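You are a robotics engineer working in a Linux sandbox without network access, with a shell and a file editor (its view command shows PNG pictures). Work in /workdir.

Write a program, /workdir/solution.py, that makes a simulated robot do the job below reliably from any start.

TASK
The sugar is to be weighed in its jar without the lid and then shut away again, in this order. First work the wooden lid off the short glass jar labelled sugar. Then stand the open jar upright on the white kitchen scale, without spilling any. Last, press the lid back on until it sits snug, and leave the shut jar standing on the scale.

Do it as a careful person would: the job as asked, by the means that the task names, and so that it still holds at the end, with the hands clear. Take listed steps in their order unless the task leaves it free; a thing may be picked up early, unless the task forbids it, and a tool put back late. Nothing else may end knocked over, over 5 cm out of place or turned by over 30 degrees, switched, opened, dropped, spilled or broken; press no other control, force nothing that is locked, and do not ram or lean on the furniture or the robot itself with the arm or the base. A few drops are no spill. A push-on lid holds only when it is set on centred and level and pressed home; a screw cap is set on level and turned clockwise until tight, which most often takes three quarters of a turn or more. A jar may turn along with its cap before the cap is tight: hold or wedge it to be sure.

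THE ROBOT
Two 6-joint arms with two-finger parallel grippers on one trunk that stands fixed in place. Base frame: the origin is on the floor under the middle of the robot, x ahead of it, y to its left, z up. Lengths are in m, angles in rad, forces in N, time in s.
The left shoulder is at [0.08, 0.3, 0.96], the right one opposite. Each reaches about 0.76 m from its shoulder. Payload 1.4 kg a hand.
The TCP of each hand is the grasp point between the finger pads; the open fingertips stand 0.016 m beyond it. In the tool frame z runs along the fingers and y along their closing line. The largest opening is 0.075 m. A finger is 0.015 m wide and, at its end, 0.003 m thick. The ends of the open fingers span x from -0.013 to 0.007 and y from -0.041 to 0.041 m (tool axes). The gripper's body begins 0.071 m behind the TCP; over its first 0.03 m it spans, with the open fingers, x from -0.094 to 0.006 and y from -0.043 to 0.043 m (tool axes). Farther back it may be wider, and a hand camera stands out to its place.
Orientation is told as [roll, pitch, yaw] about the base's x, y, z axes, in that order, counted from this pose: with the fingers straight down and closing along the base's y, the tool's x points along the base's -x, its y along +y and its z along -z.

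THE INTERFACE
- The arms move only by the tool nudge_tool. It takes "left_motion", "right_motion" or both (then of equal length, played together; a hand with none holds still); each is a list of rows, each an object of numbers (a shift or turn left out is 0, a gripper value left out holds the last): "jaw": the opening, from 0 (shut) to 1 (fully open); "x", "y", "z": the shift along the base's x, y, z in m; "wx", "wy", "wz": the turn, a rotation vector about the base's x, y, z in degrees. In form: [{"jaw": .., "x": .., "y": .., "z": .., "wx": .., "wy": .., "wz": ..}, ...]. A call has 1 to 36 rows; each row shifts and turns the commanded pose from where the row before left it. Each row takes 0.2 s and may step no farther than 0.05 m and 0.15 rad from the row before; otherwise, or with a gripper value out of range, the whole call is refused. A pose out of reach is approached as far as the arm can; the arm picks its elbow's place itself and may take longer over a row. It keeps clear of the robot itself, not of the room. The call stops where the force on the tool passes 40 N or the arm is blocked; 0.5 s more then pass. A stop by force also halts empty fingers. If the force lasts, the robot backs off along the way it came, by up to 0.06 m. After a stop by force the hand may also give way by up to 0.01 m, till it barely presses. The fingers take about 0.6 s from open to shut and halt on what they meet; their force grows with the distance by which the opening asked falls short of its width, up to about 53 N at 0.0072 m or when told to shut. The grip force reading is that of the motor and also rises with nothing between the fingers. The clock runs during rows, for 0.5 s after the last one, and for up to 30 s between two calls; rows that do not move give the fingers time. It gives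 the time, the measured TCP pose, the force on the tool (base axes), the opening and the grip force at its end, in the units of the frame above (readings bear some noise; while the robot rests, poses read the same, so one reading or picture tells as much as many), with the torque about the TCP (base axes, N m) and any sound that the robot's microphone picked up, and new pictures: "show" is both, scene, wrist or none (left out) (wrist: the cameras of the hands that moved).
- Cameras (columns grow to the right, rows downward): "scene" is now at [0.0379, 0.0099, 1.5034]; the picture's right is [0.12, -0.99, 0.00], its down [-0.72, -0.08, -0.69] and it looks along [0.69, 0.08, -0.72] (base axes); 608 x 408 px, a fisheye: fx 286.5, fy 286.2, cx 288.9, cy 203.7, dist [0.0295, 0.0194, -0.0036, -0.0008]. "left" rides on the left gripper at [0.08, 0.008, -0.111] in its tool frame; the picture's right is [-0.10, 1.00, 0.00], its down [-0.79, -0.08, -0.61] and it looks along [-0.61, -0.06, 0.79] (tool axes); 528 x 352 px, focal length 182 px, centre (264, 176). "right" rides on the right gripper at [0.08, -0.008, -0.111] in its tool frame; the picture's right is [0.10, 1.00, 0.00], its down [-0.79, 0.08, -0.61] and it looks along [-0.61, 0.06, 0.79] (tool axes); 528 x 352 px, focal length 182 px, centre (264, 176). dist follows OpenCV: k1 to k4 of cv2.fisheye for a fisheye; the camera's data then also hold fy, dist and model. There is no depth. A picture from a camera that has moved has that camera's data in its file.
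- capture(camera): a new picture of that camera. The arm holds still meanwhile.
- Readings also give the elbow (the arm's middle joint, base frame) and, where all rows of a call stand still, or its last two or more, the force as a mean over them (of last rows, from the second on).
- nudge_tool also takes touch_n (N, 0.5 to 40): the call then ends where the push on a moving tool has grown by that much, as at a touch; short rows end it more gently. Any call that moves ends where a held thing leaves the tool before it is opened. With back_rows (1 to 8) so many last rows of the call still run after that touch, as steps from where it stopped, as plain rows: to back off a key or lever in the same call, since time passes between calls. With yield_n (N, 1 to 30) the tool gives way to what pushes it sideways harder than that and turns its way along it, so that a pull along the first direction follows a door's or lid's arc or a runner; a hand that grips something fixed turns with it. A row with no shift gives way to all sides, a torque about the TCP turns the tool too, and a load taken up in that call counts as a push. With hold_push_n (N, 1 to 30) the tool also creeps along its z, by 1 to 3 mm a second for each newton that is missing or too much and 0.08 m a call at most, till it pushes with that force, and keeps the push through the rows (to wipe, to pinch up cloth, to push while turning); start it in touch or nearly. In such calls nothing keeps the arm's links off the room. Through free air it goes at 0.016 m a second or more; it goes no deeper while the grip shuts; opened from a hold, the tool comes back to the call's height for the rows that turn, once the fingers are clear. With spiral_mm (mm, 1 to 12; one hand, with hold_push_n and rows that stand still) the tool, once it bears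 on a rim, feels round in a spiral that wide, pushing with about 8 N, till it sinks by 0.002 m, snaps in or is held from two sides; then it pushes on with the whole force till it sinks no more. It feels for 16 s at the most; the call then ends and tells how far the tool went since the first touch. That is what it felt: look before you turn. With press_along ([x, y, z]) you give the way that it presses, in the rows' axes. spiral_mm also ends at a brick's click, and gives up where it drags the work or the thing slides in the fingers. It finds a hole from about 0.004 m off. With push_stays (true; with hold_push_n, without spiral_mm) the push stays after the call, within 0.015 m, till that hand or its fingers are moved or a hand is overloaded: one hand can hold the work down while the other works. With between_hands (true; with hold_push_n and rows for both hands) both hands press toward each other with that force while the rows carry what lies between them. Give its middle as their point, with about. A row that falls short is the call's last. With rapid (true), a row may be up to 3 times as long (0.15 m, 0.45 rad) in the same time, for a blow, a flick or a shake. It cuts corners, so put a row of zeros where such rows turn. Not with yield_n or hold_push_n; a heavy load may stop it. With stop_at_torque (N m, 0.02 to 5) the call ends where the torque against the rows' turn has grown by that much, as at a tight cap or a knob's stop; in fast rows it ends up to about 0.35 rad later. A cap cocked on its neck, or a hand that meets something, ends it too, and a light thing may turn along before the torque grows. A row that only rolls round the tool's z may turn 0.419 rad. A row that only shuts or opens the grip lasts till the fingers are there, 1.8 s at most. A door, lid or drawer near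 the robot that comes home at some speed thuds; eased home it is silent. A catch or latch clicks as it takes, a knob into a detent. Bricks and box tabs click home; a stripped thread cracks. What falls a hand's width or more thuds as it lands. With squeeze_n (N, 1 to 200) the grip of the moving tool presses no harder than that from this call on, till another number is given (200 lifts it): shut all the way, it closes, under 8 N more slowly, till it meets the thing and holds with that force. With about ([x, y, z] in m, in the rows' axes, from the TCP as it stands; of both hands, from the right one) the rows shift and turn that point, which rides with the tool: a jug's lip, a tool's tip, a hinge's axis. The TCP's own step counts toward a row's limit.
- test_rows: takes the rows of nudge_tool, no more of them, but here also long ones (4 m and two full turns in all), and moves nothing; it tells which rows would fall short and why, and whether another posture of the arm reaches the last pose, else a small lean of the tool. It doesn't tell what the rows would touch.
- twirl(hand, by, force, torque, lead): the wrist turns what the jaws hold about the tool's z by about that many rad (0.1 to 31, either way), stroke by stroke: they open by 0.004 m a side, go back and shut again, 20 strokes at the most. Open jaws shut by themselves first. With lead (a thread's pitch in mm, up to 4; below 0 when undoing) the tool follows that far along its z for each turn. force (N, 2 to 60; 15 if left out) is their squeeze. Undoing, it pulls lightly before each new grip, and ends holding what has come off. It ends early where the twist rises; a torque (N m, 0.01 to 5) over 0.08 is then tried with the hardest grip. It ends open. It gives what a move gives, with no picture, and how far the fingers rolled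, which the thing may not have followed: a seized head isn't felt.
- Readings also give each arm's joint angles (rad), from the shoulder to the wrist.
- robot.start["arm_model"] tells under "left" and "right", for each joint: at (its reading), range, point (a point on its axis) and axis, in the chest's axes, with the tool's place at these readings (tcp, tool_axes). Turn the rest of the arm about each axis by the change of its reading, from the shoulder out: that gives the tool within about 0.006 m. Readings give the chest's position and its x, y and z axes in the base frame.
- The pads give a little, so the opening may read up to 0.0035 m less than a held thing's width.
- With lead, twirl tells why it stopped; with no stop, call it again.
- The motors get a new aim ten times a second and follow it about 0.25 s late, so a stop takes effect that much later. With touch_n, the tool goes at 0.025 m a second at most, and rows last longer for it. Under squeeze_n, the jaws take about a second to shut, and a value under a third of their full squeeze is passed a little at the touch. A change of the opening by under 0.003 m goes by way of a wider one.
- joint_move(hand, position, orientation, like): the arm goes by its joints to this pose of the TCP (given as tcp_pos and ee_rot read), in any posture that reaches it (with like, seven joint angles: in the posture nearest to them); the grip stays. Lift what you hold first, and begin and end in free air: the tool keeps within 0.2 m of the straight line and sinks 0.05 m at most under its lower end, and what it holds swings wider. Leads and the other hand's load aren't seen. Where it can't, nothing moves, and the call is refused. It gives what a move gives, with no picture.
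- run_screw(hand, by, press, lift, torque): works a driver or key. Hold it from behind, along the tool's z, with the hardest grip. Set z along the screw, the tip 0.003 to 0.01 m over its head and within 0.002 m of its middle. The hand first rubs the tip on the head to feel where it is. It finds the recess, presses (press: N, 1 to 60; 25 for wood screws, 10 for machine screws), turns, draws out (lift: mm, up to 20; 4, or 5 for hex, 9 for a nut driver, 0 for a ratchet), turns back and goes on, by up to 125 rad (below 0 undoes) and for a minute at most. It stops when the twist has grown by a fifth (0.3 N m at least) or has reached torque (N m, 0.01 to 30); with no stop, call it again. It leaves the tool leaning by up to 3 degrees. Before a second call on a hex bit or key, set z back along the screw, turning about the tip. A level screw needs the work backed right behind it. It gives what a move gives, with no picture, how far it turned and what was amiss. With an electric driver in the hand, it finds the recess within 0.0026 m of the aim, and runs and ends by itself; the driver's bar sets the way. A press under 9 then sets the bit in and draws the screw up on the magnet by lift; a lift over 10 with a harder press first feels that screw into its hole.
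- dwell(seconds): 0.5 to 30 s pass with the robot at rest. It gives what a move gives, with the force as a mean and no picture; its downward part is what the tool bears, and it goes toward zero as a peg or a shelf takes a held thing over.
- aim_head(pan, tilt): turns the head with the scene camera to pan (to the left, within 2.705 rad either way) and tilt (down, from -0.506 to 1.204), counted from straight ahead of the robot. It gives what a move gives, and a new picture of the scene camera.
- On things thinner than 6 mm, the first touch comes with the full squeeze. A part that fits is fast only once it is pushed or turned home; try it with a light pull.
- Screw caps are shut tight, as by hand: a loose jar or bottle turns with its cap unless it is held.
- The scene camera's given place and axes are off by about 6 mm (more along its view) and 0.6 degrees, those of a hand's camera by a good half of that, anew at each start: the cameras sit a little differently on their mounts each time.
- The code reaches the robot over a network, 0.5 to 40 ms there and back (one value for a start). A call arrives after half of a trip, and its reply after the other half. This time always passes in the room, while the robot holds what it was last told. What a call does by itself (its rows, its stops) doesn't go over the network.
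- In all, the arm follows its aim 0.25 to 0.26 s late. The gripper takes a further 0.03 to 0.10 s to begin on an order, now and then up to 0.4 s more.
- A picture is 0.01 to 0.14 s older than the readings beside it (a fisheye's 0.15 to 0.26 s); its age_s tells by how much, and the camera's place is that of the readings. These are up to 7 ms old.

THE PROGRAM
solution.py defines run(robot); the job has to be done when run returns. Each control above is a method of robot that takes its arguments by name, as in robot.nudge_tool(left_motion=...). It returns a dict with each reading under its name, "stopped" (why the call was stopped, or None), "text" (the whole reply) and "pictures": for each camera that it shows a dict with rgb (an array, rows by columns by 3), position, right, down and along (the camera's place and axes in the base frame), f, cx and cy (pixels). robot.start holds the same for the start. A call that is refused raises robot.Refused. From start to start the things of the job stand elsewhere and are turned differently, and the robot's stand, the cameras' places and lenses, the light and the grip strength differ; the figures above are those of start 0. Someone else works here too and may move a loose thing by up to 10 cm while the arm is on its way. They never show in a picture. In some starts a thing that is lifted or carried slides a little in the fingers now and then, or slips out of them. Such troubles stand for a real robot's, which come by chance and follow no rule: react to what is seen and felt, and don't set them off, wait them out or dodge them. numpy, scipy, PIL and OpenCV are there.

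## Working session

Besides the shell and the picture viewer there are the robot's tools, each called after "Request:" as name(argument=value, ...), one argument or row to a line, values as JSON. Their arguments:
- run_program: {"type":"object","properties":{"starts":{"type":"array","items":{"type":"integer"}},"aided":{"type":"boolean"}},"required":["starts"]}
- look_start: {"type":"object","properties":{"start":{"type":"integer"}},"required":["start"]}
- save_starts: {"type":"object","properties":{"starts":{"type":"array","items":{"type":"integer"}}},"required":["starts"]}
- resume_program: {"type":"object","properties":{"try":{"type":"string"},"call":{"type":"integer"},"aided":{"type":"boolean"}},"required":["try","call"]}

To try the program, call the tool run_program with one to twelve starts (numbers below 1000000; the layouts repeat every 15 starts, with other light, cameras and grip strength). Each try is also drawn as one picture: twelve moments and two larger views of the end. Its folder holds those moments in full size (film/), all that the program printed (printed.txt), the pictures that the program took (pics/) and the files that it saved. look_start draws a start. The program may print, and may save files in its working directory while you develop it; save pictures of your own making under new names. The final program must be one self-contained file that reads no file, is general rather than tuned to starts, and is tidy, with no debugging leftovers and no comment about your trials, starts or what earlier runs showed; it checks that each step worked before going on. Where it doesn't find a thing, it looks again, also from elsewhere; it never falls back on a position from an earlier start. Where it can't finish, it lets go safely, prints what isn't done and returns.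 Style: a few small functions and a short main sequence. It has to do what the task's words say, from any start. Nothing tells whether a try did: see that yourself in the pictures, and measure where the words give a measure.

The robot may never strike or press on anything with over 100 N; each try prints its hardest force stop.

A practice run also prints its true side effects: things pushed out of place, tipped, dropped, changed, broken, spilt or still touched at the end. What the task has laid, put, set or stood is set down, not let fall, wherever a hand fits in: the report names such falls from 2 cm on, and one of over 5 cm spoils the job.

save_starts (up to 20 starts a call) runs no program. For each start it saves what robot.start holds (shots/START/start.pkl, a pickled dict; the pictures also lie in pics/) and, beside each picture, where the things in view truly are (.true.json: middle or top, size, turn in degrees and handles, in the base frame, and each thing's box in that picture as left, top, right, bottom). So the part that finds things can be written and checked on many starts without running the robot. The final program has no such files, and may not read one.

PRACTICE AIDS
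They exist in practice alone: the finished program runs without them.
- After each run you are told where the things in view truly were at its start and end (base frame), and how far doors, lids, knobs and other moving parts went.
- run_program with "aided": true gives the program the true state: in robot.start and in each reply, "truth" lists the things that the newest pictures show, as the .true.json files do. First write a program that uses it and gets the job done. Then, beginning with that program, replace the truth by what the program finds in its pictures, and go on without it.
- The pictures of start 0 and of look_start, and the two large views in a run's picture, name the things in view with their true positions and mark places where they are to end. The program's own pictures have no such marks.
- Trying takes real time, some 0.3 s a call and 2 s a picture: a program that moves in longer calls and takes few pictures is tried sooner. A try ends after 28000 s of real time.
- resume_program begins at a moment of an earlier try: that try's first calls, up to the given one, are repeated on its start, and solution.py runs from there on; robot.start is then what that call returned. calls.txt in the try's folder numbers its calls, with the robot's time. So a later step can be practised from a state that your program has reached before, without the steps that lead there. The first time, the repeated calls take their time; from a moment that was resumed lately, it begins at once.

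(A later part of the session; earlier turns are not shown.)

```bash
cd /workdir/dev && cat sol.py
```

```text
"""Open the sugar jar, stand it on the kitchen scale and press its lid back on."""
import cv2
import numpy as np
from scipy.ndimage import gaussian_filter1d
from scipy.spatial.transform import Rotation as Rot

UP = np.array([0, 0, 1.0])
DOWNWARD = np.diag([-1.0, 1, -1])
WRIST = np.array([0.0445, 0, 0.24])
STIFFNESS = np.array([80, 80, 80, 80, 10, 10, 10.0])
FINGER = np.array([[-33.5, 0, -24], [-21, 0, -4], [-5.1, 0, 16], [6, 0, 16], [6, 2.6, 16],
                   [6, 7.4, -10.7], [6, 15.5, -30], [6, 23, -48]]) / 1000
COUNTER, SLAB = 0.88, 0.03
SCALE = np.array([0.17, 0.22, 0.018])
PAN_OFFSET = 0.018
GLASS = np.array([[36, 8], [36, 80], [34.5, 85], [28.5, 91], [28.5, 107]]) / 1000
LID = np.array([[35.5, 97], [35.5, 115.5], [34, 117]]) / 1000
LID_HEIGHT = 0.107
WEIGHT = 3.6
SHORT = 0.007
GRIP_HEIGHT = 0.065
ROW = ("x", "y", "z", "wx", "wy", "wz")
CELL = 0.002


class Trouble(Exception):
    pass


def heading(az):
    return np.array([np.cos(np.radians(az)), np.sin(np.radians(az)), 0])


def facing(az, lean):
    return Rot.from_euler("ZY", [az, -lean], degrees=True).as_matrix() @ DOWNWARD


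def stance(foot, az, lean, height, back=SHORT):
    return foot + height * UP - back * heading(az), facing(az, lean)


def between(start, end):
    return np.r_[end[0] - start[0], Rot.from_matrix(end[1] @ start[1].T).as_rotvec()]


def axes(pic):
    return np.stack([pic["right"], pic["down"], pic["along"]], 1)


def project(pic, points):
    c = (points - pic["position"]) @ axes(pic)
    if "dist" in pic:
        r = np.hypot(c[..., 0], c[..., 1]) + 1e-9
        t = np.arctan2(r, c[..., 2])
        s = t * np.polyval(np.r_[pic["dist"][::-1], 1], t * t) / r
    else:
        s = 1 / np.maximum(c[..., 2], 1e-3)
    return c[..., :2] * s[..., None] * [pic["f"], pic.get("fy", pic["f"])] + [pic["cx"] - 0.5, pic["cy"] - 0.5]


def sample(image, pixels):
    return cv2.remap(image, pixels.astype("f4"), None, cv2.INTER_LINEAR, borderMode=cv2.BORDER_REPLICATE)


def top_view(pic, z):
    x, y = np.meshgrid(np.arange(0.35, 0.9, CELL), np.arange(-0.5, 0.5, CELL), indexing="ij")
    places = np.stack([x, y, np.full_like(x, z)], -1)
    return np.log(cv2.GaussianBlur(sample(pic["rgb"].astype("f4"), project(pic, places)), (0, 0), 1) + 6), places


def spot_jar(pic):
    view, places = top_view(pic, COUNTER + LID_HEIGHT + 0.003)
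    view -= np.median(view[(np.abs(places[..., 0] - 0.65) < 0.1) & (np.abs(places[..., 1]) < 0.3)], axis=0)
    wood = (np.interp(view[..., 0] - view[..., 1], [0.05, 0.14, 0.36, 0.5], [0, 1, 1, 0])
            * np.interp(np.abs(view.mean(2) + 0.1), [0.4, 0.7], [1, 0]))
    radius = np.hypot(*np.mgrid[-30:31, -30:31]) * CELL
    disc, ring = radius <= 0.034, np.abs(radius - 0.05) <= 0.006
    score = cv2.filter2D(wood, -1, disc / disc.sum() - ring / ring.sum())
    if score.max() > 0.6:
        return np.r_[places.reshape(-1, 3)[score.argmax(), :2], COUNTER]


def spot_scale(pic):
    view, places = top_view(pic, COUNTER + SCALE[2])
    grey = view.min(2)
    dark, white = np.percentile(grey[places[..., 0] > 0.55], [40, 97])
    mask = cv2.morphologyEx((grey > white - 0.35 * (white - dark)).astype("u1"), cv2.MORPH_OPEN, np.ones((5, 5)))
    for contour in cv2.findContours(mask, cv2.RETR_LIST, cv2.CHAIN_APPROX_NONE)[0]:
        (u, v), size, angle = cv2.minAreaRect(contour)
        if np.allclose(np.sort(size) * CELL, SCALE[:2], rtol=0.12) and cv2.contourArea(contour) > 0.9 * np.prod(size):
            along = heading(90 - angle if size[0] > size[1] else -angle)
            return places[0, 0] + [v * CELL, u * CELL, 0], along * np.sign(along[1])


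def spot_edge(pic):
    view, places = top_view(pic, COUNTER - SLAB)
    fall = -gaussian_filter1d(view.mean(2), 1.5, axis=0, order=1)[:, np.abs(places[0, :, 1]) < 0.25]
    return places[np.percentile(fall, 35, axis=1).argmax(), 0, 0]


def room_turn(pic):
    grey = cv2.resize(cv2.cvtColor(pic["rgb"], cv2.COLOR_RGB2GRAY), None, fx=2, fy=2, interpolation=cv2.INTER_CUBIC)
    grey = np.clip(grey * (150 / np.percentile(grey, 75)), 0, 255).astype("u1")
    ends = cv2.createLineSegmentDetector().detect(grey)[0].reshape(-1, 2, 2) / 2 + 0.25
    middle, length = ends.mean(1), np.linalg.norm(ends[:, 0] - ends[:, 1], axis=1)
    keep = (length > 10) & ((np.abs(middle[:, 0] - pic["cx"]) > 150) | (middle[:, 1] < 135))
    rays = np.insert((ends[keep] - [pic["cx"], pic["cy"]]) / pic["f"], 2, 1, axis=2) @ axes(pic).T
    planes = np.cross(rays[:, 0], rays[:, 1])
    planes /= np.linalg.norm(planes, axis=1, keepdims=True)
    spread = 0.004 + 0.25 / length[keep]
    turns = Rot.from_rotvec(np.radians(np.mgrid[-9:9:13j, -9:9:13j, -9:9:13j].reshape(3, -1).T)).as_matrix()
    votes = np.sqrt(length[keep]) * np.exp(-0.5 * (np.abs(turns @ planes.T).min(1) / (spread + 0.01)) ** 2)
    turn = turns[votes.sum(1).argmax()]
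    for slack in [2] * 5 + [1] * 10:
        turned = planes @ turn.T
        axis = np.eye(3)[np.abs(turned).argmin(1)]
        miss, slope = (turned * axis).sum(1), np.cross(turned, axis)
        weighted = slope.T / (spread * (1 + (miss / (spread * slack)) ** 2)) ** 2
        turn = Rot.from_rotvec(-np.linalg.solve(weighted @ slope + 100 * np.eye(3), weighted @ miss)).as_matrix() @ turn
    return turn


def trace(pic, corners):
    steps = np.diff(project(pic, corners), axis=0)
    length = np.linalg.norm(steps, axis=1) + 1e-9
    run = np.r_[0, np.cumsum(length)]
    marks = np.arange(1, run[-1], 2)
    points = np.stack([np.interp(marks, run, c) for c in corners.T], 1)
    return points, (steps[:, ::-1] * [1, -1] / length[:, None])[np.searchsorted(run, marks) - 1]


def lid_outline(pic, foot):
    points = foot + np.array([r * heading(az) + z * UP for r, z in LID for az in np.arange(0, 360, 7.5)])
    hull = cv2.convexHull(project(pic, points).astype("f4"), returnPoints=False)[:, 0]
    return trace(pic, points[np.r_[hull, hull[0]]])


def glass_outline(pic, foot):
    eye = pic["position"] - foot
    near, sides = np.degrees(np.arctan2(eye[1], eye[0])), np.degrees(np.arccos(GLASS[:, 0] / np.hypot(*eye[:2])))
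    rim = np.linspace(-sides[-1], sides[-1] - 360 * (eye[2] > GLASS[-1, 1]), 14)[1:-1]
    profile = np.r_[GLASS, [GLASS[-1]] * len(rim), GLASS[::-1]]
    turns = near + np.r_[-sides, rim, sides[::-1]]
    return trace(pic, foot + np.array([r * heading(az) + z * UP for (r, z), az in zip(profile, turns)]))


def fit(pic, outline, place, image, reaches):
    for reach in reaches:
        points, normals = outline(pic, place)
        pixels = project(pic, points)
        seen = ((pixels > 3) & (pixels < np.array(image.shape[1::-1]) - 4)).all(1)
        if seen.sum() < 20:
            return place, 0
        points, normals, pixels = points[seen], normals[seen], pixels[seen]
        across = np.arange(-reach - 3, reach + 3.01, 0.25)
        rise = gaussian_filter1d(sample(image, pixels[:, None] + across[:, None] * normals[:, None]), 3, axis=1, order=1)
        rise = np.maximum(rise, 0) if rise.ndim == 2 else np.linalg.norm(rise, axis=2)
        rise *= np.exp(-0.25 * (across / reach) ** 2) * (np.abs(across) <= reach)
        miss = offset = across[rise.argmax(1)]
        strength = np.minimum(rise.max(1) / (np.percentile(rise.max(1), 60) + 1e-9), 1)
        slope = np.stack([((project(pic, points + 1e-4 * e) - pixels) * normals).sum(1) / 1e-4 for e in np.eye(3)], 1)
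        for slack in (reach, reach / 2, reach / 3, max(reach / 4, 0.5)):
            weighted = slope.T * strength / (1 + (miss / slack) ** 2)
            shift = np.linalg.solve(weighted @ slope + 1e3 * np.eye(3), weighted @ offset)
            miss = offset - slope @ shift
        place = place + shift
    return place, np.mean((np.abs(miss) < 0.8) & (strength > 0.2))


def seek(pic, outline, guess, span, likeness):
    ray = guess + LID_HEIGHT * UP - pic["position"]
    step = 2 * (ray @ pic["along"]) / pic["f"]
    ray /= np.linalg.norm(ray)
    side = np.cross(UP, ray) / np.hypot(*ray[:2])
    shifts = (np.mgrid[-span:span:step, -span:span:3 * step].reshape(2, -1).T @ [side, ray])[:, None]
    found = []
    for rise in np.arange(-min(span, 0.03), min(span, 0.03), step):
        place = guess + rise * np.cross(ray, side)
        points, normals = outline(pic, place)
        few = np.linspace(0, len(points) - 1, 60).astype(int)
        score = likeness(points[few] + shifts, normals[few]).mean(1)
        found.append((score.max(), place + shifts[score.argmax(), 0]))
    return max(found, key=lambda f: f[0])


def woodness(rgb):
    log = np.log(cv2.GaussianBlur(rgb.astype("f4"), (0, 0), 0.8) + 6)
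    log -= np.median((log - log.mean(2, keepdims=True))[log.mean(2) > np.median(log)], axis=0)
    return (np.interp(log[..., 0] - log[..., 1], [0.08, 0.2, 0.55, 0.8], [0, 1, 1, 0])
            * np.interp(log[..., 1] - log[..., 2], [-0.02, 0.08], [0, 1])).astype("f4")


def greenness(rgb):
    image = cv2.GaussianBlur(rgb.astype("f4"), (0, 0), 0.8)
    image /= np.median(image[image.mean(2) > np.median(image)], axis=0)
    return (image[..., 1] - (image[..., 0] + image[..., 2]) / 2) / (image.mean(2) + 0.08)


def find_lid(pic, guess, span):
    root, wood = np.sqrt(pic["rgb"].astype("f4")), woodness(pic["rgb"])
    slopes = [cv2.Sobel(cv2.GaussianBlur(root, (0, 0), 1.3), -1, *k, scale=1 / 8) for k in ((1, 0), (0, 1))]

    def likeness(points, n):
        pixels = project(pic, points)
        du, dv = (sample(s, pixels) for s in slopes)
        across = np.linalg.norm(du * n[:, :1] + dv * n[:, 1:], axis=2)
        along = np.linalg.norm(du * n[:, 1:] - dv * n[:, :1], axis=2)
        inside = sample(wood, 0.7 * pixels + 0.3 * pixels.mean(1, keepdims=True))
        return np.maximum(across - along, 0) / (across + 0.2) + 0.4 * inside

    score, foot = seek(pic, lid_outline, guess, span, likeness)
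    foot, share = fit(pic, lid_outline, foot, root, (3, 2, 2, 1.5))
    return foot, score, share


def find_glass(pic, guess, span):
    green = greenness(pic["rgb"])

    def likeness(points, normals):
        pixels = project(pic, points)
        return np.tanh((sample(green, pixels - 2 * normals) - sample(green, pixels + 2 * normals)) / 0.03)

    score, foot = seek(pic, glass_outline, guess, span, likeness)
    foot, share = fit(pic, glass_outline, foot, -green, (3, 2, 2, 1.5))
    return foot, score, share


class Hand:
    def __init__(self, robot, name, readings):
        self.robot, self.name, self.readings = robot, name, readings
        self.turn, self.force, self.held = np.eye(3), 0, 0
        self.aim = place, rot = self.read()
        edge = FINGER + [0, self.gap() / 2, 0]

        def outline(pic, tip):
            return map(np.concatenate, zip(*(trace(pic, tip + e @ rot.T) for e in (edge, edge[::-1] * [1, -1, 1]))))

        pic = readings["pictures"][name]
        seen, _ = fit(pic, outline, place, np.sqrt(pic["rgb"].astype("f4").mean(2)), (10, 8, 6, 4, 3, 2, 2))
        self.mount = (place - seen) @ rot

    def gap(self):
        return self.readings[self.name + "_finger_gap"]

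    def read(self):
        rot = Rot.from_euler("xyz", self.readings[self.name + "_ee_rot"]).as_matrix() @ DOWNWARD
        return np.array(self.readings[self.name + "_tcp_pos"]), rot

    def pose(self):
        place, rot = self.read()
        return place + (self.turn @ rot - rot) @ WRIST, self.turn @ rot

    def chain(self, angles):
        model, rot, shift, lines = self.readings["arm_model"][self.name], np.eye(3), np.zeros(3), []
        for angle, point, axis in zip(angles - model["at"], np.array(model["point"]), np.array(model["axis"])):
            lines.append((rot @ point + shift, rot @ axis))
            turn = Rot.from_rotvec(axis * angle).as_matrix()
            shift, rot = shift + rot @ (point - turn @ point), rot @ turn
        tcp = rot @ model["tcp"] + shift
        return (tcp, rot), np.array([np.cross(axis, tcp - point)[2] for point, axis in lines])

    def lead(self, force):
        angles = np.array(self.readings[self.name + "_joint angles"])
        pose, levers = self.chain(angles)
        return between(pose, self.chain(angles + force * levers / STIFFNESS)[0])

    def play(self, motions, **options):
        rows = [m if isinstance(m, dict) else dict(zip(ROW, np.r_[m[:3], np.degrees(m[3:])])) for m in motions]
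        reply = self.robot.nudge_tool(**{self.name + "_motion": rows}, **options)
        self.readings.update(reply, sounds=self.readings["sounds"] + str(reply.get("heard")))
        if reply["stopped"] or "out of reach" in reply["text"]:
            self.aim, self.force = self.read(), 0
        if reply["stopped"]:
            raise Trouble(reply["stopped"])
        if self.gap() < self.held - 0.002:
            raise Trouble(f"the {self.name} hand lost its hold")

    def shift(self, motion, step=0.02):
        count = int(min(35, 1 + max(np.linalg.norm(motion[:3]) / step, np.linalg.norm(motion[3:]) / 0.12)))
        self.play([motion / count] * count)

    def go(self, place, rot, force=None, step=0.02, mend=False):
        rot, force = self.turn.T @ rot, self.force if force is None else force
        aim = place - (self.turn @ rot - rot) @ WRIST, rot
        motion = between(self.read() if mend else self.aim, aim) + self.lead(force) - self.lead(self.force)
        self.aim, self.force = aim, force
        self.shift(motion, step)

    def reach(self, place, rot, within=0.001, tries=8, **options):
        self.go(place, rot, **options)
        for _ in range(tries):
            if np.linalg.norm(between(self.pose(), (place, rot)) * [1, 1, 0.5, 0.05, 0.05, 0.05]) < within:
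                break
            self.go(place, rot, mend=True)

    def bear(self, force):
        motion, self.force = self.lead(force) - self.lead(self.force), force
        self.shift(motion, 0.01)

    def press(self, force):
        self.play(np.diff([self.lead(-force * f) for f in np.r_[0:1:9j, 1, 1:0:8j]], axis=0))

    def grip(self):
        self.play([{"jaw": 0}, {}, {}])
        if not 0.064 < self.gap() < 0.0735:
            raise Trouble(f"the {self.name} hand found nothing to grip")
        self.held = self.gap()

    def release(self):
        self.held = 0
        self.bear(0)
        self.play([{"jaw": 1}, {}, {}])

    def back_off(self):
        self.release()
        place, rot = self.pose()
        self.go(place - 0.07 * rot[:, 2] * [1, 1, 0] + 0.01 * UP, rot)

    def look(self):
        self.play([{}], show="wrist")
        pic, (place, rot) = self.readings["pictures"][self.name], self.read()
        self.turn = room_turn(pic)
        position = self.pose()[0] + self.turn @ (pic["position"] - place + rot @ self.mount)
        return dict(pic, position=position, **{k: self.turn @ pic[k] for k in ("right", "down", "along")})

    def rest(self):
        self.go(np.array([0.36, 0.36 if self.name == "left" else -0.36, 1.07]), facing(0, 25), step=0.035)


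def survey(robot, spot, what):
    for pan, tilt in ((0, 0.85), (0.35, 0.7), (-0.35, 1.0)):
        found = spot(robot.aim_head(pan=pan, tilt=tilt)["pictures"]["scene"])
        if found is not None:
            return found
    raise Trouble(f"{what} is not to be seen")


def close_in(hand, find, foot, az, lean, height, span=0.045):
    for back, rise in ((0.065, 0.012), (0.03, 0), (SHORT, 0)):
        foot, score, share = find(hand.look(), foot, span)
        if score < 0.3 or share < 0.45:
            raise Trouble("the jar is not where it was")
        hand.reach(*stance(foot, az, lean, height + rise, back), within=0.001 + rise / 4)
        span = 0.02 if rise else 0.01
    hand.look()
    hand.grip()
    return foot


def carry(left, find, lean, stops):
    """Take the gripped jar through stops, each a place for its foot and a bearing, and let go at the last."""
    for start, end in zip(stops, stops[1:]):
        for *foot, az in np.linspace(start, end, 2 + int(np.linalg.norm((end - start)[:3]) / 0.02))[1:]:
            place, rot = stance(np.array(foot), az, lean, GRIP_HEIGHT)
            left.go(place, rot, force=WEIGHT, step=0.01, mend=True)
            if left.pose()[0][2] > place[2] + 0.018:
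                raise Trouble("the jar slipped")
        if end is not stops[-1]:
            left.reach(place, rot, within=0.003, tries=3)
            find(left.look(), np.array(foot), 0.015)
    left.release()
    left.reach(place + 0.002 * UP, rot, within=0.002)


def lay_out(robot, left):
    seen, _ = survey(robot, spot_scale, "the scale")
    edge = survey(robot, spot_edge, "the counter's edge")
    left.go(seen + [-0.19, 0.12, 0.17], facing(-25, 45), step=0.035)
    middle, along = spot_scale(left.look())
    bench = np.array([edge + middle[0] - seen[0] + 0.05, middle[1] + SCALE[1] / 2 + 0.06, COUNTER])
    return middle - seen, bench, middle + PAN_OFFSET * along


def fetch(robot, left, bias, bench):
    left.rest()
    foot = survey(robot, spot_jar, "the jar") + bias
    az = np.degrees(np.arctan2(foot[1] - 0.3, foot[0] - 0.06))
    left.go(*stance(foot, az, 68, 0.18, 0.12), step=0.035)
    x, y, z = close_in(left, find_lid, foot, az, 68, GRIP_HEIGHT)
    carry(left, find_lid, 68, list(np.array([[x, y, z, az], [x, y, z + 0.012, az], [x, max(y, bench[1]), z + 0.012, az],
                                             [*bench[:2], z + 0.012, -40], [*bench[:2], z - 0.002, -40]])))
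    return find_lid(left.look(), np.r_[bench[:2], z], 0.015)[0]


def open_jar(left, right, bench):
    for lean, height in ((80, 0.05), (90, 0.035), (90, 0.022)):
        left.reach(*stance(bench, -40, lean, height), within=0.0015, step=0.01)
    left.grip()
    left.bear(-3)
    left.readings["sounds"] = ""
    right.go(*stance(bench, 70, 78, 0.18, 0.12), step=0.035)
    foot = close_in(right, find_lid, bench, 70, 78, LID_HEIGHT + 0.002)
    place, rot = stance(foot, 70, 78, LID_HEIGHT + 0.002)
    for rock in range(14):
        if "pop" in left.readings["sounds"]:
            break
        right.go(place, rot @ Rot.from_euler("z", rock / 2 * (-1) ** rock, degrees=True).as_matrix(), force=2 + rock / 4)
    else:
        raise Trouble("the lid does not come off")
    right.go(*stance(foot, 70, 78, LID_HEIGHT + 0.04), force=0, step=0.01)
    find_lid(right.look(), foot + 0.038 * UP, 0.015)
    right.go(*stance(foot + [-0.01, -0.12, 0], 50, 78, LID_HEIGHT + 0.04))
    right.go(*stance(foot + [0.05, -0.33, 0], 10, 78, LID_HEIGHT + 0.04))
    left.release()
    return foot - bench


def weigh(robot, left, foot, pan):
    left.go(*stance(foot, -40, 90, 0.03, 0.065))
    left.go(*stance(foot, -40, 80, GRIP_HEIGHT + 0.012, 0.065))
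    spot_scale(robot.aim_head(pan=0, tilt=0.85)["pictures"]["scene"])
    x, y, z = close_in(left, find_glass, foot, -40, 80, GRIP_HEIGHT, 0.02)
    place = np.r_[(pan - 0.012 * heading(-28))[:2], z + SCALE[2]]
    carry(left, find_glass, 80, list(np.array([[x, y, z, -40], [x, y, place[2] + 0.012, -40],
                                               [*place + 0.012 * UP, -28], [*place - 0.002 * UP, -28]])))
    left.go(*stance(place, -28, 80, 0.07, 0.07))
    left.go(*stance(place, -50, 78, 0.15, 0.1))
    return find_glass(left.look(), place, 0.02)[0]


def shut_jar(left, right, place, foot):
    right.go(*stance(foot, 35, 78, LID_HEIGHT + 0.045, 0.07))
    foot = find_glass(right.look(), foot, 0.03)[0]
    right.readings["sounds"] = ""
    for attempt in range(4):
        right.reach(*stance(foot, 35, 78, LID_HEIGHT + 0.027), within=0.002)
        for _ in range(3):
            pic, side = right.look(), left.look()
            foot, place = find_glass(pic, foot, 0.01)[0], find_glass(side, place, 0.01)[0]
            lid = find_lid(pic, right.pose()[0] + SHORT * heading(35) - LID_HEIGHT * UP, 0.01)[0]
            other = find_lid(side, place + lid - foot, 0.008)[0]
            across = np.array([np.cross(UP, foot - pic["position"]), np.cross(UP, place - side["position"]), UP])
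            miss = np.linalg.solve(across, (across * [foot - lid, place - other, foot - lid]).sum(1))
            seat = right.pose()[0] + miss
            if np.linalg.norm(miss[:2]) < 0.001:
                break
            right.reach(seat + 0.025 * UP, facing(35, 78))
        for height in (0.014, 0.007, 0):
            right.reach(seat + height * UP, facing(35, 78), tries=2, step=0.004)
        right.look()
        for force in (8, 11, 14, 17):
            right.press(force)
            if "snap" in right.readings["sounds"]:
                right.look()
                right.back_off()
                find_lid(right.look(), foot, 0.02)
                left.look()
                return
    raise Trouble("the lid does not go on")


def run(robot):
    readings = dict(robot.start, sounds="")
    left, right = Hand(robot, "left", readings), Hand(robot, "right", readings)
    try:
        left.rest()
        right.rest()
        bias, bench, pan = lay_out(robot, left)
        for attempt in range(4):
            try:
                bench = fetch(robot, left, bias, bench)
                break
            except Trouble as trouble:
                print("Again:", trouble)
                left.back_off()
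        offset = open_jar(left, right, bench)
        place = weigh(robot, left, bench, pan)
        shut_jar(left, right, place, place + offset)
        print("Done.")
    except Trouble as trouble:
        print("Not finished:", trouble)
        left.held = right.held = 0
        robot.aim_head(pan=0, tilt=0.85)
        left.look()
        right.look()
```

```bash
cd /workdir/dev && cat nf4.py && cat wrap.py && cat util.py && ls
```

```text
from util import *
from scipy.ndimage import maximum_filter
MOUTH=0.097
GLASS=np.array([[36.3,8],[36.3,83.8],[28.3,91.3],[28.3,107.8]])/1000
WALL=0.0026
LID=np.array([[34.7,97],[35.5,98],[35.5,115.5],[34,117]])/1000
def turned(profile,az):
    r,z=np.transpose(profile); return np.stack(np.broadcast_arrays(r*np.cos(az),r*np.sin(az),z),-1).reshape(-1,3)
def lid_outline(pic,pose):
    points=pose[:3]+MOUTH*UP+Rot.from_rotvec(pose[3:]).apply(turned(LID-[0,MOUTH],np.arange(48)[:,None]*np.pi/24))
    hull=cv2.convexHull(project(pic,points).astype('f4'),returnPoints=False)[:,0]
    return trace(pic,points[np.r_[hull,hull[0]]])
def glass_outline(pic,pose):
    eye,parts=pic['position']-pose[:3],[]
    for inner in (False,True):
        wall=GLASS-[inner*WALL,0]
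        sides=np.arccos(np.minimum(wall[:,0]/np.hypot(*eye[:2]),1))
        rim=np.linspace(-sides[-1],sides[-1]-2*np.pi*(inner!=(eye[2]>wall[-1,1])),14)[1:-1]
        parts.append(trace(pic,pose[:3]+turned(np.r_[wall,[wall[-1]]*len(rim),wall[::-1]],np.arctan2(eye[1],eye[0])+np.r_[-sides,rim,sides[::-1]])))
    return [np.concatenate(p) for p in zip(*parts)]
def scan(pic,outline,likeness,pose,moves,counts,most):
    points,normals=outline(pic,pose)
    pixels=project(pic,points)
    keep=np.flatnonzero(((pixels>0)&(pixels<pic['rgb'].shape[1::-1])).all(1)); keep=keep[::1+len(keep)//most]
    tries=(np.indices(2*np.array(counts)+1).reshape(len(counts),-1).T-counts)@moves
    if len(keep)<20: return np.c_[np.zeros(len(tries)),pose+tries]
    points,normals=points[keep],normals[keep]
    moved=points+tries[:,None,:3]+np.cross(tries[:,None,3:],points-pose[:3]-MOUTH*UP)
    return np.c_[likeness(project(pic,moved),normals).mean(1),pose+tries]
def tint(rgb,mix):
    image=cv2.GaussianBlur(rgb.astype('f4'),(0,0),0.8)
    image/=np.median(image[image.mean(2)>np.median(image)],axis=0)
    return image@np.float32(mix)/(image.mean(2)+0.06)
def locate(pic,outline,mix,guess,span,hinge=None,we=2,ke=0.25,K=6,wc=1):
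    colour,root=tint(pic['rgb'],mix),cv2.GaussianBlur(np.sqrt(pic['rgb'].astype('f4')),(0,0),0.6)
    def coarse(pixels,normals,reach=2):
        return np.tanh(sample(colour,pixels-reach*normals)-sample(colour,pixels+reach*normals))
    def fine(pixels,normals):
        edge=np.linalg.norm(sample(root,pixels-0.7*normals)-sample(root,pixels+0.7*normals),axis=-1)
        return (wc*coarse(pixels,normals,1)+we*edge/(edge+ke))/(wc+we)
    ray=guess+MOUTH*UP-pic['position']; step=2*ray@pic['along']/pic['f']; ray/=np.linalg.norm(ray)
    side=np.cross(UP,ray)/np.hypot(*ray[:2])
    moves=np.c_[np.array([np.cross(ray,side),side,2*ray])*step,np.zeros((3,3))]
    counts=np.ceil(np.array([min(span,0.025),span,span/2])/step).astype(int)
    tilts=[np.zeros(6)]
    if hinge is not None:
        moves=np.r_[moves,[np.r_[0,0,0,hinge*0.05]]]; tilts=np.arange(-7,8)[:,None]*moves[3]; counts[1]=2
    found=np.array([[scan(pic,outline,coarse,np.r_[guess,0,0,0]+t+k*moves[0],moves[1:3],counts[1:],80) for k in range(-counts[0],counts[0]+1)] for t in tilts]).reshape(len(tilts),*2*counts+1,7)
    found=found[found[...,0]==maximum_filter(found[...,0],3)]
    found=found[np.argsort(-found[:,0])[:K]]
    for s in (0.5,0.25,0.25,0.12,0.12,0.06):
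        found=np.concatenate([scan(pic,outline,fine,f[1:],moves*s,[2]*len(moves),300) for f in found])
        found=found[[found[:,0].argmax()]]
    pose=found[0,1:]
    return pose,scan(pic,outline,coarse,pose,moves,[0]*len(moves),300)[0,0],found[0,0]
GM=np.array([-0.5,1,-0.5])/0.03
LM=np.array([1,-1,0])/0.1


import pickle, sys, traceback
np.set_printoptions(precision=1, suppress=True, linewidth=200)
LOG = []; FINDS = []
_out = open('debug.txt', 'w'); _print = print
def _dbg(*a): _print(*a, file=_out, flush=True)
def print(*a): _dbg(len(LOG), *a); _print(len(LOG), *a)
def _truth(r, name):
    return ([o for o in r.get('truth') or [] if o['name'] == name] or [None])[0]
def _where():
    return '/'.join(f.name for f in traceback.extract_stack() if f.filename == __file__ and f.name[0] != '_' and f.name not in ('run', 'call', 'play', 'shift'))
class _Rec:
    def __init__(s, robot): s.robot = robot; s.start = robot.start; s.Refused = robot.Refused
    def __getattr__(s, k):
        def call(**kw):
            r = getattr(s.robot, k)(**kw); LOG.append(dict(r, args=(k, kw), n=len(LOG) + 1, where=_where()))
            extra = [l for l in r['text'].split('\n') if 'joints allow' not in l and not l.startswith(('left_', 'right_', 'chest', 'head', 'time', 'stops so far'))]
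            if extra or r['stopped']: _dbg('   !!', len(LOG), _where(), r['stopped'], extra)
            return r
        return call
_look = Hand.look
def _look2(s):
    pic = _look(s); r = LOG[-1]; pos, rot = s.pose(); pic['n'] = len(LOG)
    r['view'] = dict(pic, rgb=None, hand=s.name, tcp=pos, rot=rot); z = rot[:, 2]
    _dbg(len(LOG), _where(), s.name, 't %.0f' % r['time'], pos * 1e3, 'az %.0f th %.1f roll %.1f' % (np.degrees(np.arctan2(z[1], z[0])), np.degrees(np.arccos(-z[2])), np.degrees(rot[2, 1])),
          'turn', np.degrees(Rot.from_matrix(s.turn).as_rotvec()), 'gap', s.gap(),
          [(n, np.array(o['centre']) * 1e3 - [0, 0, h], o['tilt']) for n, nm, h in (('jar', 'sugar jar', 54), ('lid', 'sugar jar lid', 107)) for o in [_truth(r, nm)] if o])
    return pic
Hand.look = _look2
def _logged(name):
    f = globals()[name]
    def _g(pic, *a):
        out = f(pic, *a); FINDS.append((name, pic.get('n', len(LOG)), a, out))
        show = lambda o: o * 1e3 if isinstance(o, np.ndarray) else o if o is None else round(float(o), 3)
        _dbg('      ', name, *[show(o) for o in (out if isinstance(out, tuple) else [out])])
        return out
    globals()[name] = _g
for _n in [n for n in globals() if n.startswith(('find_', 'spot_'))]: _logged(_n)
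_run = run
def run(robot):
    try: _run(_Rec(robot))
    finally:
        pickle.dump(robot.start, open('start.pkl', 'wb')); pickle.dump(LOG, open('log.pkl', 'wb')); pickle.dump(FINDS, open('finds.pkl', 'wb'))
from sol import *
import glob, pickle
np.set_printoptions(precision=1,suppress=True,linewidth=220)
def folder(run): return glob.glob('/workdir/runs/'+run)[0]
def load(run): return pickle.load(open(folder(run)+'/log.pkl','rb'))
def finds(run): return pickle.load(open(folder(run)+'/finds.pkl','rb'))
def truth(r,name): return ([o for o in r.get('truth') or [] if o['name']==name] or [None])[0]
def views(run):
    out={}
    for i,r in enumerate(load(run),1):
        if 'view' in r: out[r.get('n',i)]=dict(r['view'],rgb=r['pictures'][r['view']['hand']]['rgb'],truth=r.get('truth'),r=r)
    return out
def crop(pic,uv,size=300,margin=0.65,gamma=0.7,pts=None,res=None,lines=(),label=None):
    im=pic['rgb'][...,::-1]; m=(uv.min(0)+uv.max(0))/2; r=max(np.ptp(uv,axis=0))*margin; s=size/2/r
    k=1 if 'dist' in pic else -1
    M=np.array([[k*s,0,size/2-k*s*m[0]],[0,k*s,size/2-k*s*m[1]]])
    t=cv2.warpAffine(im,M,(size,size),flags=cv2.INTER_CUBIC); t=(255*(t/255.)**gamma).astype('u1')
    if pts is not None:
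        for i,p in enumerate(pts): cv2.circle(t,tuple((M@[*p,1]).round().astype(int)),1,(0,255,0) if res is None or abs(res[i])<.8 else (0,0,255),-1 if size<400 else 0)
    for l in lines: cv2.polylines(t,[(np.c_[l,np.ones(len(l))]@M.T).round().astype('i4')],False,(0,255,255),1)
    if label: cv2.putText(t,str(label),(3,13),0,.45,(0,255,255))
    return t
def whole(pic,label=None,size=(528,352)):
    t=cv2.resize(np.ascontiguousarray(pic['rgb'][::(1 if 'dist' in pic else -1),::(1 if 'dist' in pic else -1),::-1]),size); t=(255*(t/255.)**0.75).astype('u1')
    if label: cv2.putText(t,str(label),(3,13),0,.45,(0,255,255))
    return t
def grid(ts,cols,out='/workdir/view/s.png'):
    ts=list(ts)
    while len(ts)%cols: ts.append(np.zeros_like(ts[0]))
    cv2.imwrite(out,np.vstack([np.hstack(ts[i:i+cols]) for i in range(0,len(ts),cols)]))
def trail(run,a,b):
    log=load(run); cmd={}
    for r in log:
        k,kw=r['args']
        for h in ('left','right'):
            if h+'_tcp_pos' not in r: continue
            p=np.array(r[h+'_tcp_pos']); A=Rot.from_euler('xyz',r[h+'_ee_rot'])
            if h not in cmd:
                S=pickle.load(open('/workdir/shots/0/start.pkl','rb')); cmd[h]=[np.array([0.397,0.3 if h=='left' else -0.3,0.887]),Rot.identity()]
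            rows=kw.get(h+'_motion')
            if not rows: continue
            d=np.zeros(6)
            for w in rows:
                v=np.array([w.get(c,0) for c in ('x','y','z','wx','wy','wz')]); d+=v
                cmd[h]=[cmd[h][0]+v[:3],Rot.from_rotvec(v[3:],degrees=True)*cmd[h][1]]
            if a<=r['n']<=b:
                z=(A.as_matrix()@DOWNWARD)[:,2]
                print(r['n'],r.get('where','')[-22:],h[0],len(rows),'d',d[:3]*1e3,d[3:],'at',p*1e3,'th %.1f'%np.degrees(np.arccos(-z[2])),'lead',(cmd[h][0]-p)*1e3,np.degrees((cmd[h][1]*A.inv()).as_rotvec()),'F',np.array(r[h+'_contact_force']),r[h+'_finger_gap'],r[h+'_grip_force'],r.get('heard') or '',(r['stopped'] or '')[:60])
            if r['stopped'] or 'reach' in r['text']: cmd[h]=[p,A]
if __name__=='__main__':
    import sys; trail(sys.argv[1],int(sys.argv[2]),int(sys.argv[3]))
all.pkl
base0.py
base1.py
e1.py
e10.py
e2.py
e3.py
e4.py
e5.py
e6.py
e7.py
e8.py
e9.py
fing.py
geo.py
geo2.py
gl.py
kin.py
lib.py
lib2.py
lids.pkl
nf.py
nf2.py
nf3.py
nf4.py
sc.py
seat.pkl
seat2.pkl
seatR.pkl
sheet.py
show.py
sol.py
st.py
t1.py
t10.py
t11.py
t12.py
t13.py
t14.py
t15.py
t16.py
t17.py
t18.py
t19.py
t2.py
t20.py
t21.py
t22.py
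t23.py
t24.py
t25.py
t26.py
t27.py
t3.py
t4.py
t5.py
t6.py
t7.py
t8.py
t9.py
util.py
vis.py
vp.py
wrap.py
x1.py
x2.py
xhead.py
```

```bash
cd /workdir/dev && cp sol.py /workdir/solution.py && cp sol.py old.py && cat t25.py t23.py t27.py t14.py xhead.py x2.py; ls /workdir/runs | tail -30; sed -i 's/^from sol import/from old import/' util.py
```

```text
from util import *
R=pickle.load(open('all.pkl','rb')); G={}
for r in R:
    ref=np.median([q[6] for q in R if q[0]==r[0] and q[2]==r[2] and q[5]<=0.02] or [r[6]],0)
    e=r[10]@(r[6]-ref)*1e3; eo=r[10]@(r[7]-ref)*1e3
    G.setdefault((r[2],r[3],r[4],r[5]),[]).append(np.r_[e,eo,r[8]*10,r[9]*10])
    if np.abs(e).max()>9: print('  out',r[:6],e,eo,round(r[8],2))
for k,E in G.items():
    E=np.array(E); print(k,len(E),'mean',E.mean(0)[:3],'std',E.std(0)[:3],'old std',E.std(0)[3:6],'score min %.1f med %.1f'%(E[:,6].min(),np.median(E[:,6])),'wrong max %.1f'%E[:,7].max())
from nf4 import *
from t12 import frame
from multiprocessing import Pool
import time
cv2.setNumThreads(1)
D=[d for d in pickle.load(open('seatR.pkl','rb'))]
def lid(a):
    i,kw=a; v=D[i]['pic']; return locate(v,lid_outline,LM,v['tcp']+SHORT*heading(35)-LID_HEIGHT*UP,0.025,v['rot'][:,1],**kw)
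def glass(a):
    i,kw=a; rng=np.random.default_rng(i); return locate(D[i]['pic'],glass_outline,GM,D[i]['G']+rng.normal(size=3)*0.003,0.012,**kw)
if __name__=='__main__':
  with Pool(2) as P:
    Ls={};Gs={}
    for kw in ({'ke':0.7,'we':10,'K':3},{'ke':0.5,'wc':0,'K':3}):
        t=time.time(); Ls[str(kw)]=P.map(lid,[(i,kw) for i in range(len(D))]); print(time.time()-t)
    for kw in ({'ke':0.7,'we':10},{'ke':0.5,'wc':0},{'ke':0.25,'we':4}):
        t=time.time(); Gs[str(kw)]=P.map(glass,[(i,kw) for i in range(len(D))]); print(time.time()-t)
  for a in Ls:
    for b in Gs:
        E=[]
        for d,(p,c,s),(q,c2,s2) in zip(D,Ls[a],Gs[b]):
            if d['run']=='022_start22': continue
            v=d['pic']; G=p[:3]+Rot.from_rotvec(p[3:]).apply(0.01*UP)-0.01*UP-(d['L']-d['J']); t=np.degrees(p[3:]@v['rot'][:,1])
            E.append(np.r_[frame(v,G)@(q[:3]-G)*1e3,t-np.sign(t)*d['tilt']*(d['tilt']>2),c*10,c2*10])
        E=np.array(E); print(a,b,'\n mean',E.mean(0),'std',E.std(0),'min',E.min(0),'max',E.max(0))
from util import *
import os,sys
for d in sorted(glob.glob('/workdir/runs/'+sys.argv[1])):
    run=os.path.basename(d)
    if not os.path.exists(d+'/log.pkl'): continue
    S=pickle.load(open(d+'/start.pkl','rb')); seen={}
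    for r in [dict(S,n=0,where='')]+load(run):
        names=[o['name'] for o in r.get('truth') or []]
        for o in r.get('truth') or []:
            if 'centre' not in o or names.count(o['name'])>1 or o['name']=='mug': continue
            if 'sugar' in o['name'] and r['n']>21: continue
            c=np.array(o['centre'])
            if o['name'] in seen and np.linalg.norm(c-seen[o['name']])>0.008: print(run,r['n'],r['where'],o['name'],seen[o['name']]*1e3,c*1e3)
            seen[o['name']]=c
from util import *
import os,sys
for d in sorted(glob.glob('/workdir/runs/'+sys.argv[1])):
    run=os.path.basename(d)
    if not os.path.exists(d+'/finds.pkl'): continue
    V=views(run); a=[];b=[]
    for n,v in V.items():
        if v['r'][v['hand']+'_finger_gap']>0.0735: continue
        o=truth(v,'sugar jar lid' if v['hand']=='right' else 'sugar jar')
        if o: (a if v['hand']=='right' else b).append('%d:%.0f/%d'%(n,(o['centre'][2]-v['tcp'][2])*1e3,o['tilt']))
    print(run,'JAR',' '.join(b)); print('            LID',' '.join(a))

def _hands(robot):
    S=pickle.load(open('/workdir/shots/0/start.pkl','rb'))
    readings=dict(robot.start,sounds='',arm_model=S['arm_model']); out=[]
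    for n in ('left','right'):
        h=Hand.__new__(Hand); h.robot,h.name,h.readings=robot,n,readings
        h.turn,h.force,h.held,h.mount=np.eye(3),0,0,np.zeros(3); h.aim=h.read(); out.append(h)
    return out
def _say(h,tag):
    p,A=h.read(); z=A[:,2]
    print(tag,len(LOG),h.name,p*1e3,'th %.1f roll %.1f'%(np.degrees(np.arccos(-z[2])),np.degrees(A[2,1])),'F',np.array(h.readings[h.name+'_contact_force']),'T',h.readings[h.name+'_ft_torque'],h.gap())
def _run(robot):
    L,R=_hands(robot); _say(R,'start')
    for f in (7,8.5,10,12,14,16):
        leads=[R.lead(-x) for x in np.r_[np.linspace(0,f,9),f,f,np.linspace(f,0,6)]]
        rows=[dict(zip(("x", "y", "z", "wx", "wy", "wz"), np.r_[m[:3], np.degrees(m[3:])])) for m in np.diff(leads,axis=0)]
        try: R.play(rows)
        except Trouble as e: print(e)
        _say(R,'push %d'%f); print(R.readings['time'])
        R.look()
        if 'snap' in R.readings['sounds']: break
020_start1
020_start13
020_start2
020_start3
020_start5
020_start6
020_start8
021_start0
021_start1
021_start10
021_start12
021_start13
021_start14
021_start2
021_start3
021_start5
021_start9
022_start15
022_start16
022_start17
022_start18
022_start19
022_start20
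022_start21
022_start22
022_start23
022_start24
022_start25
022_start26
023_start19
```

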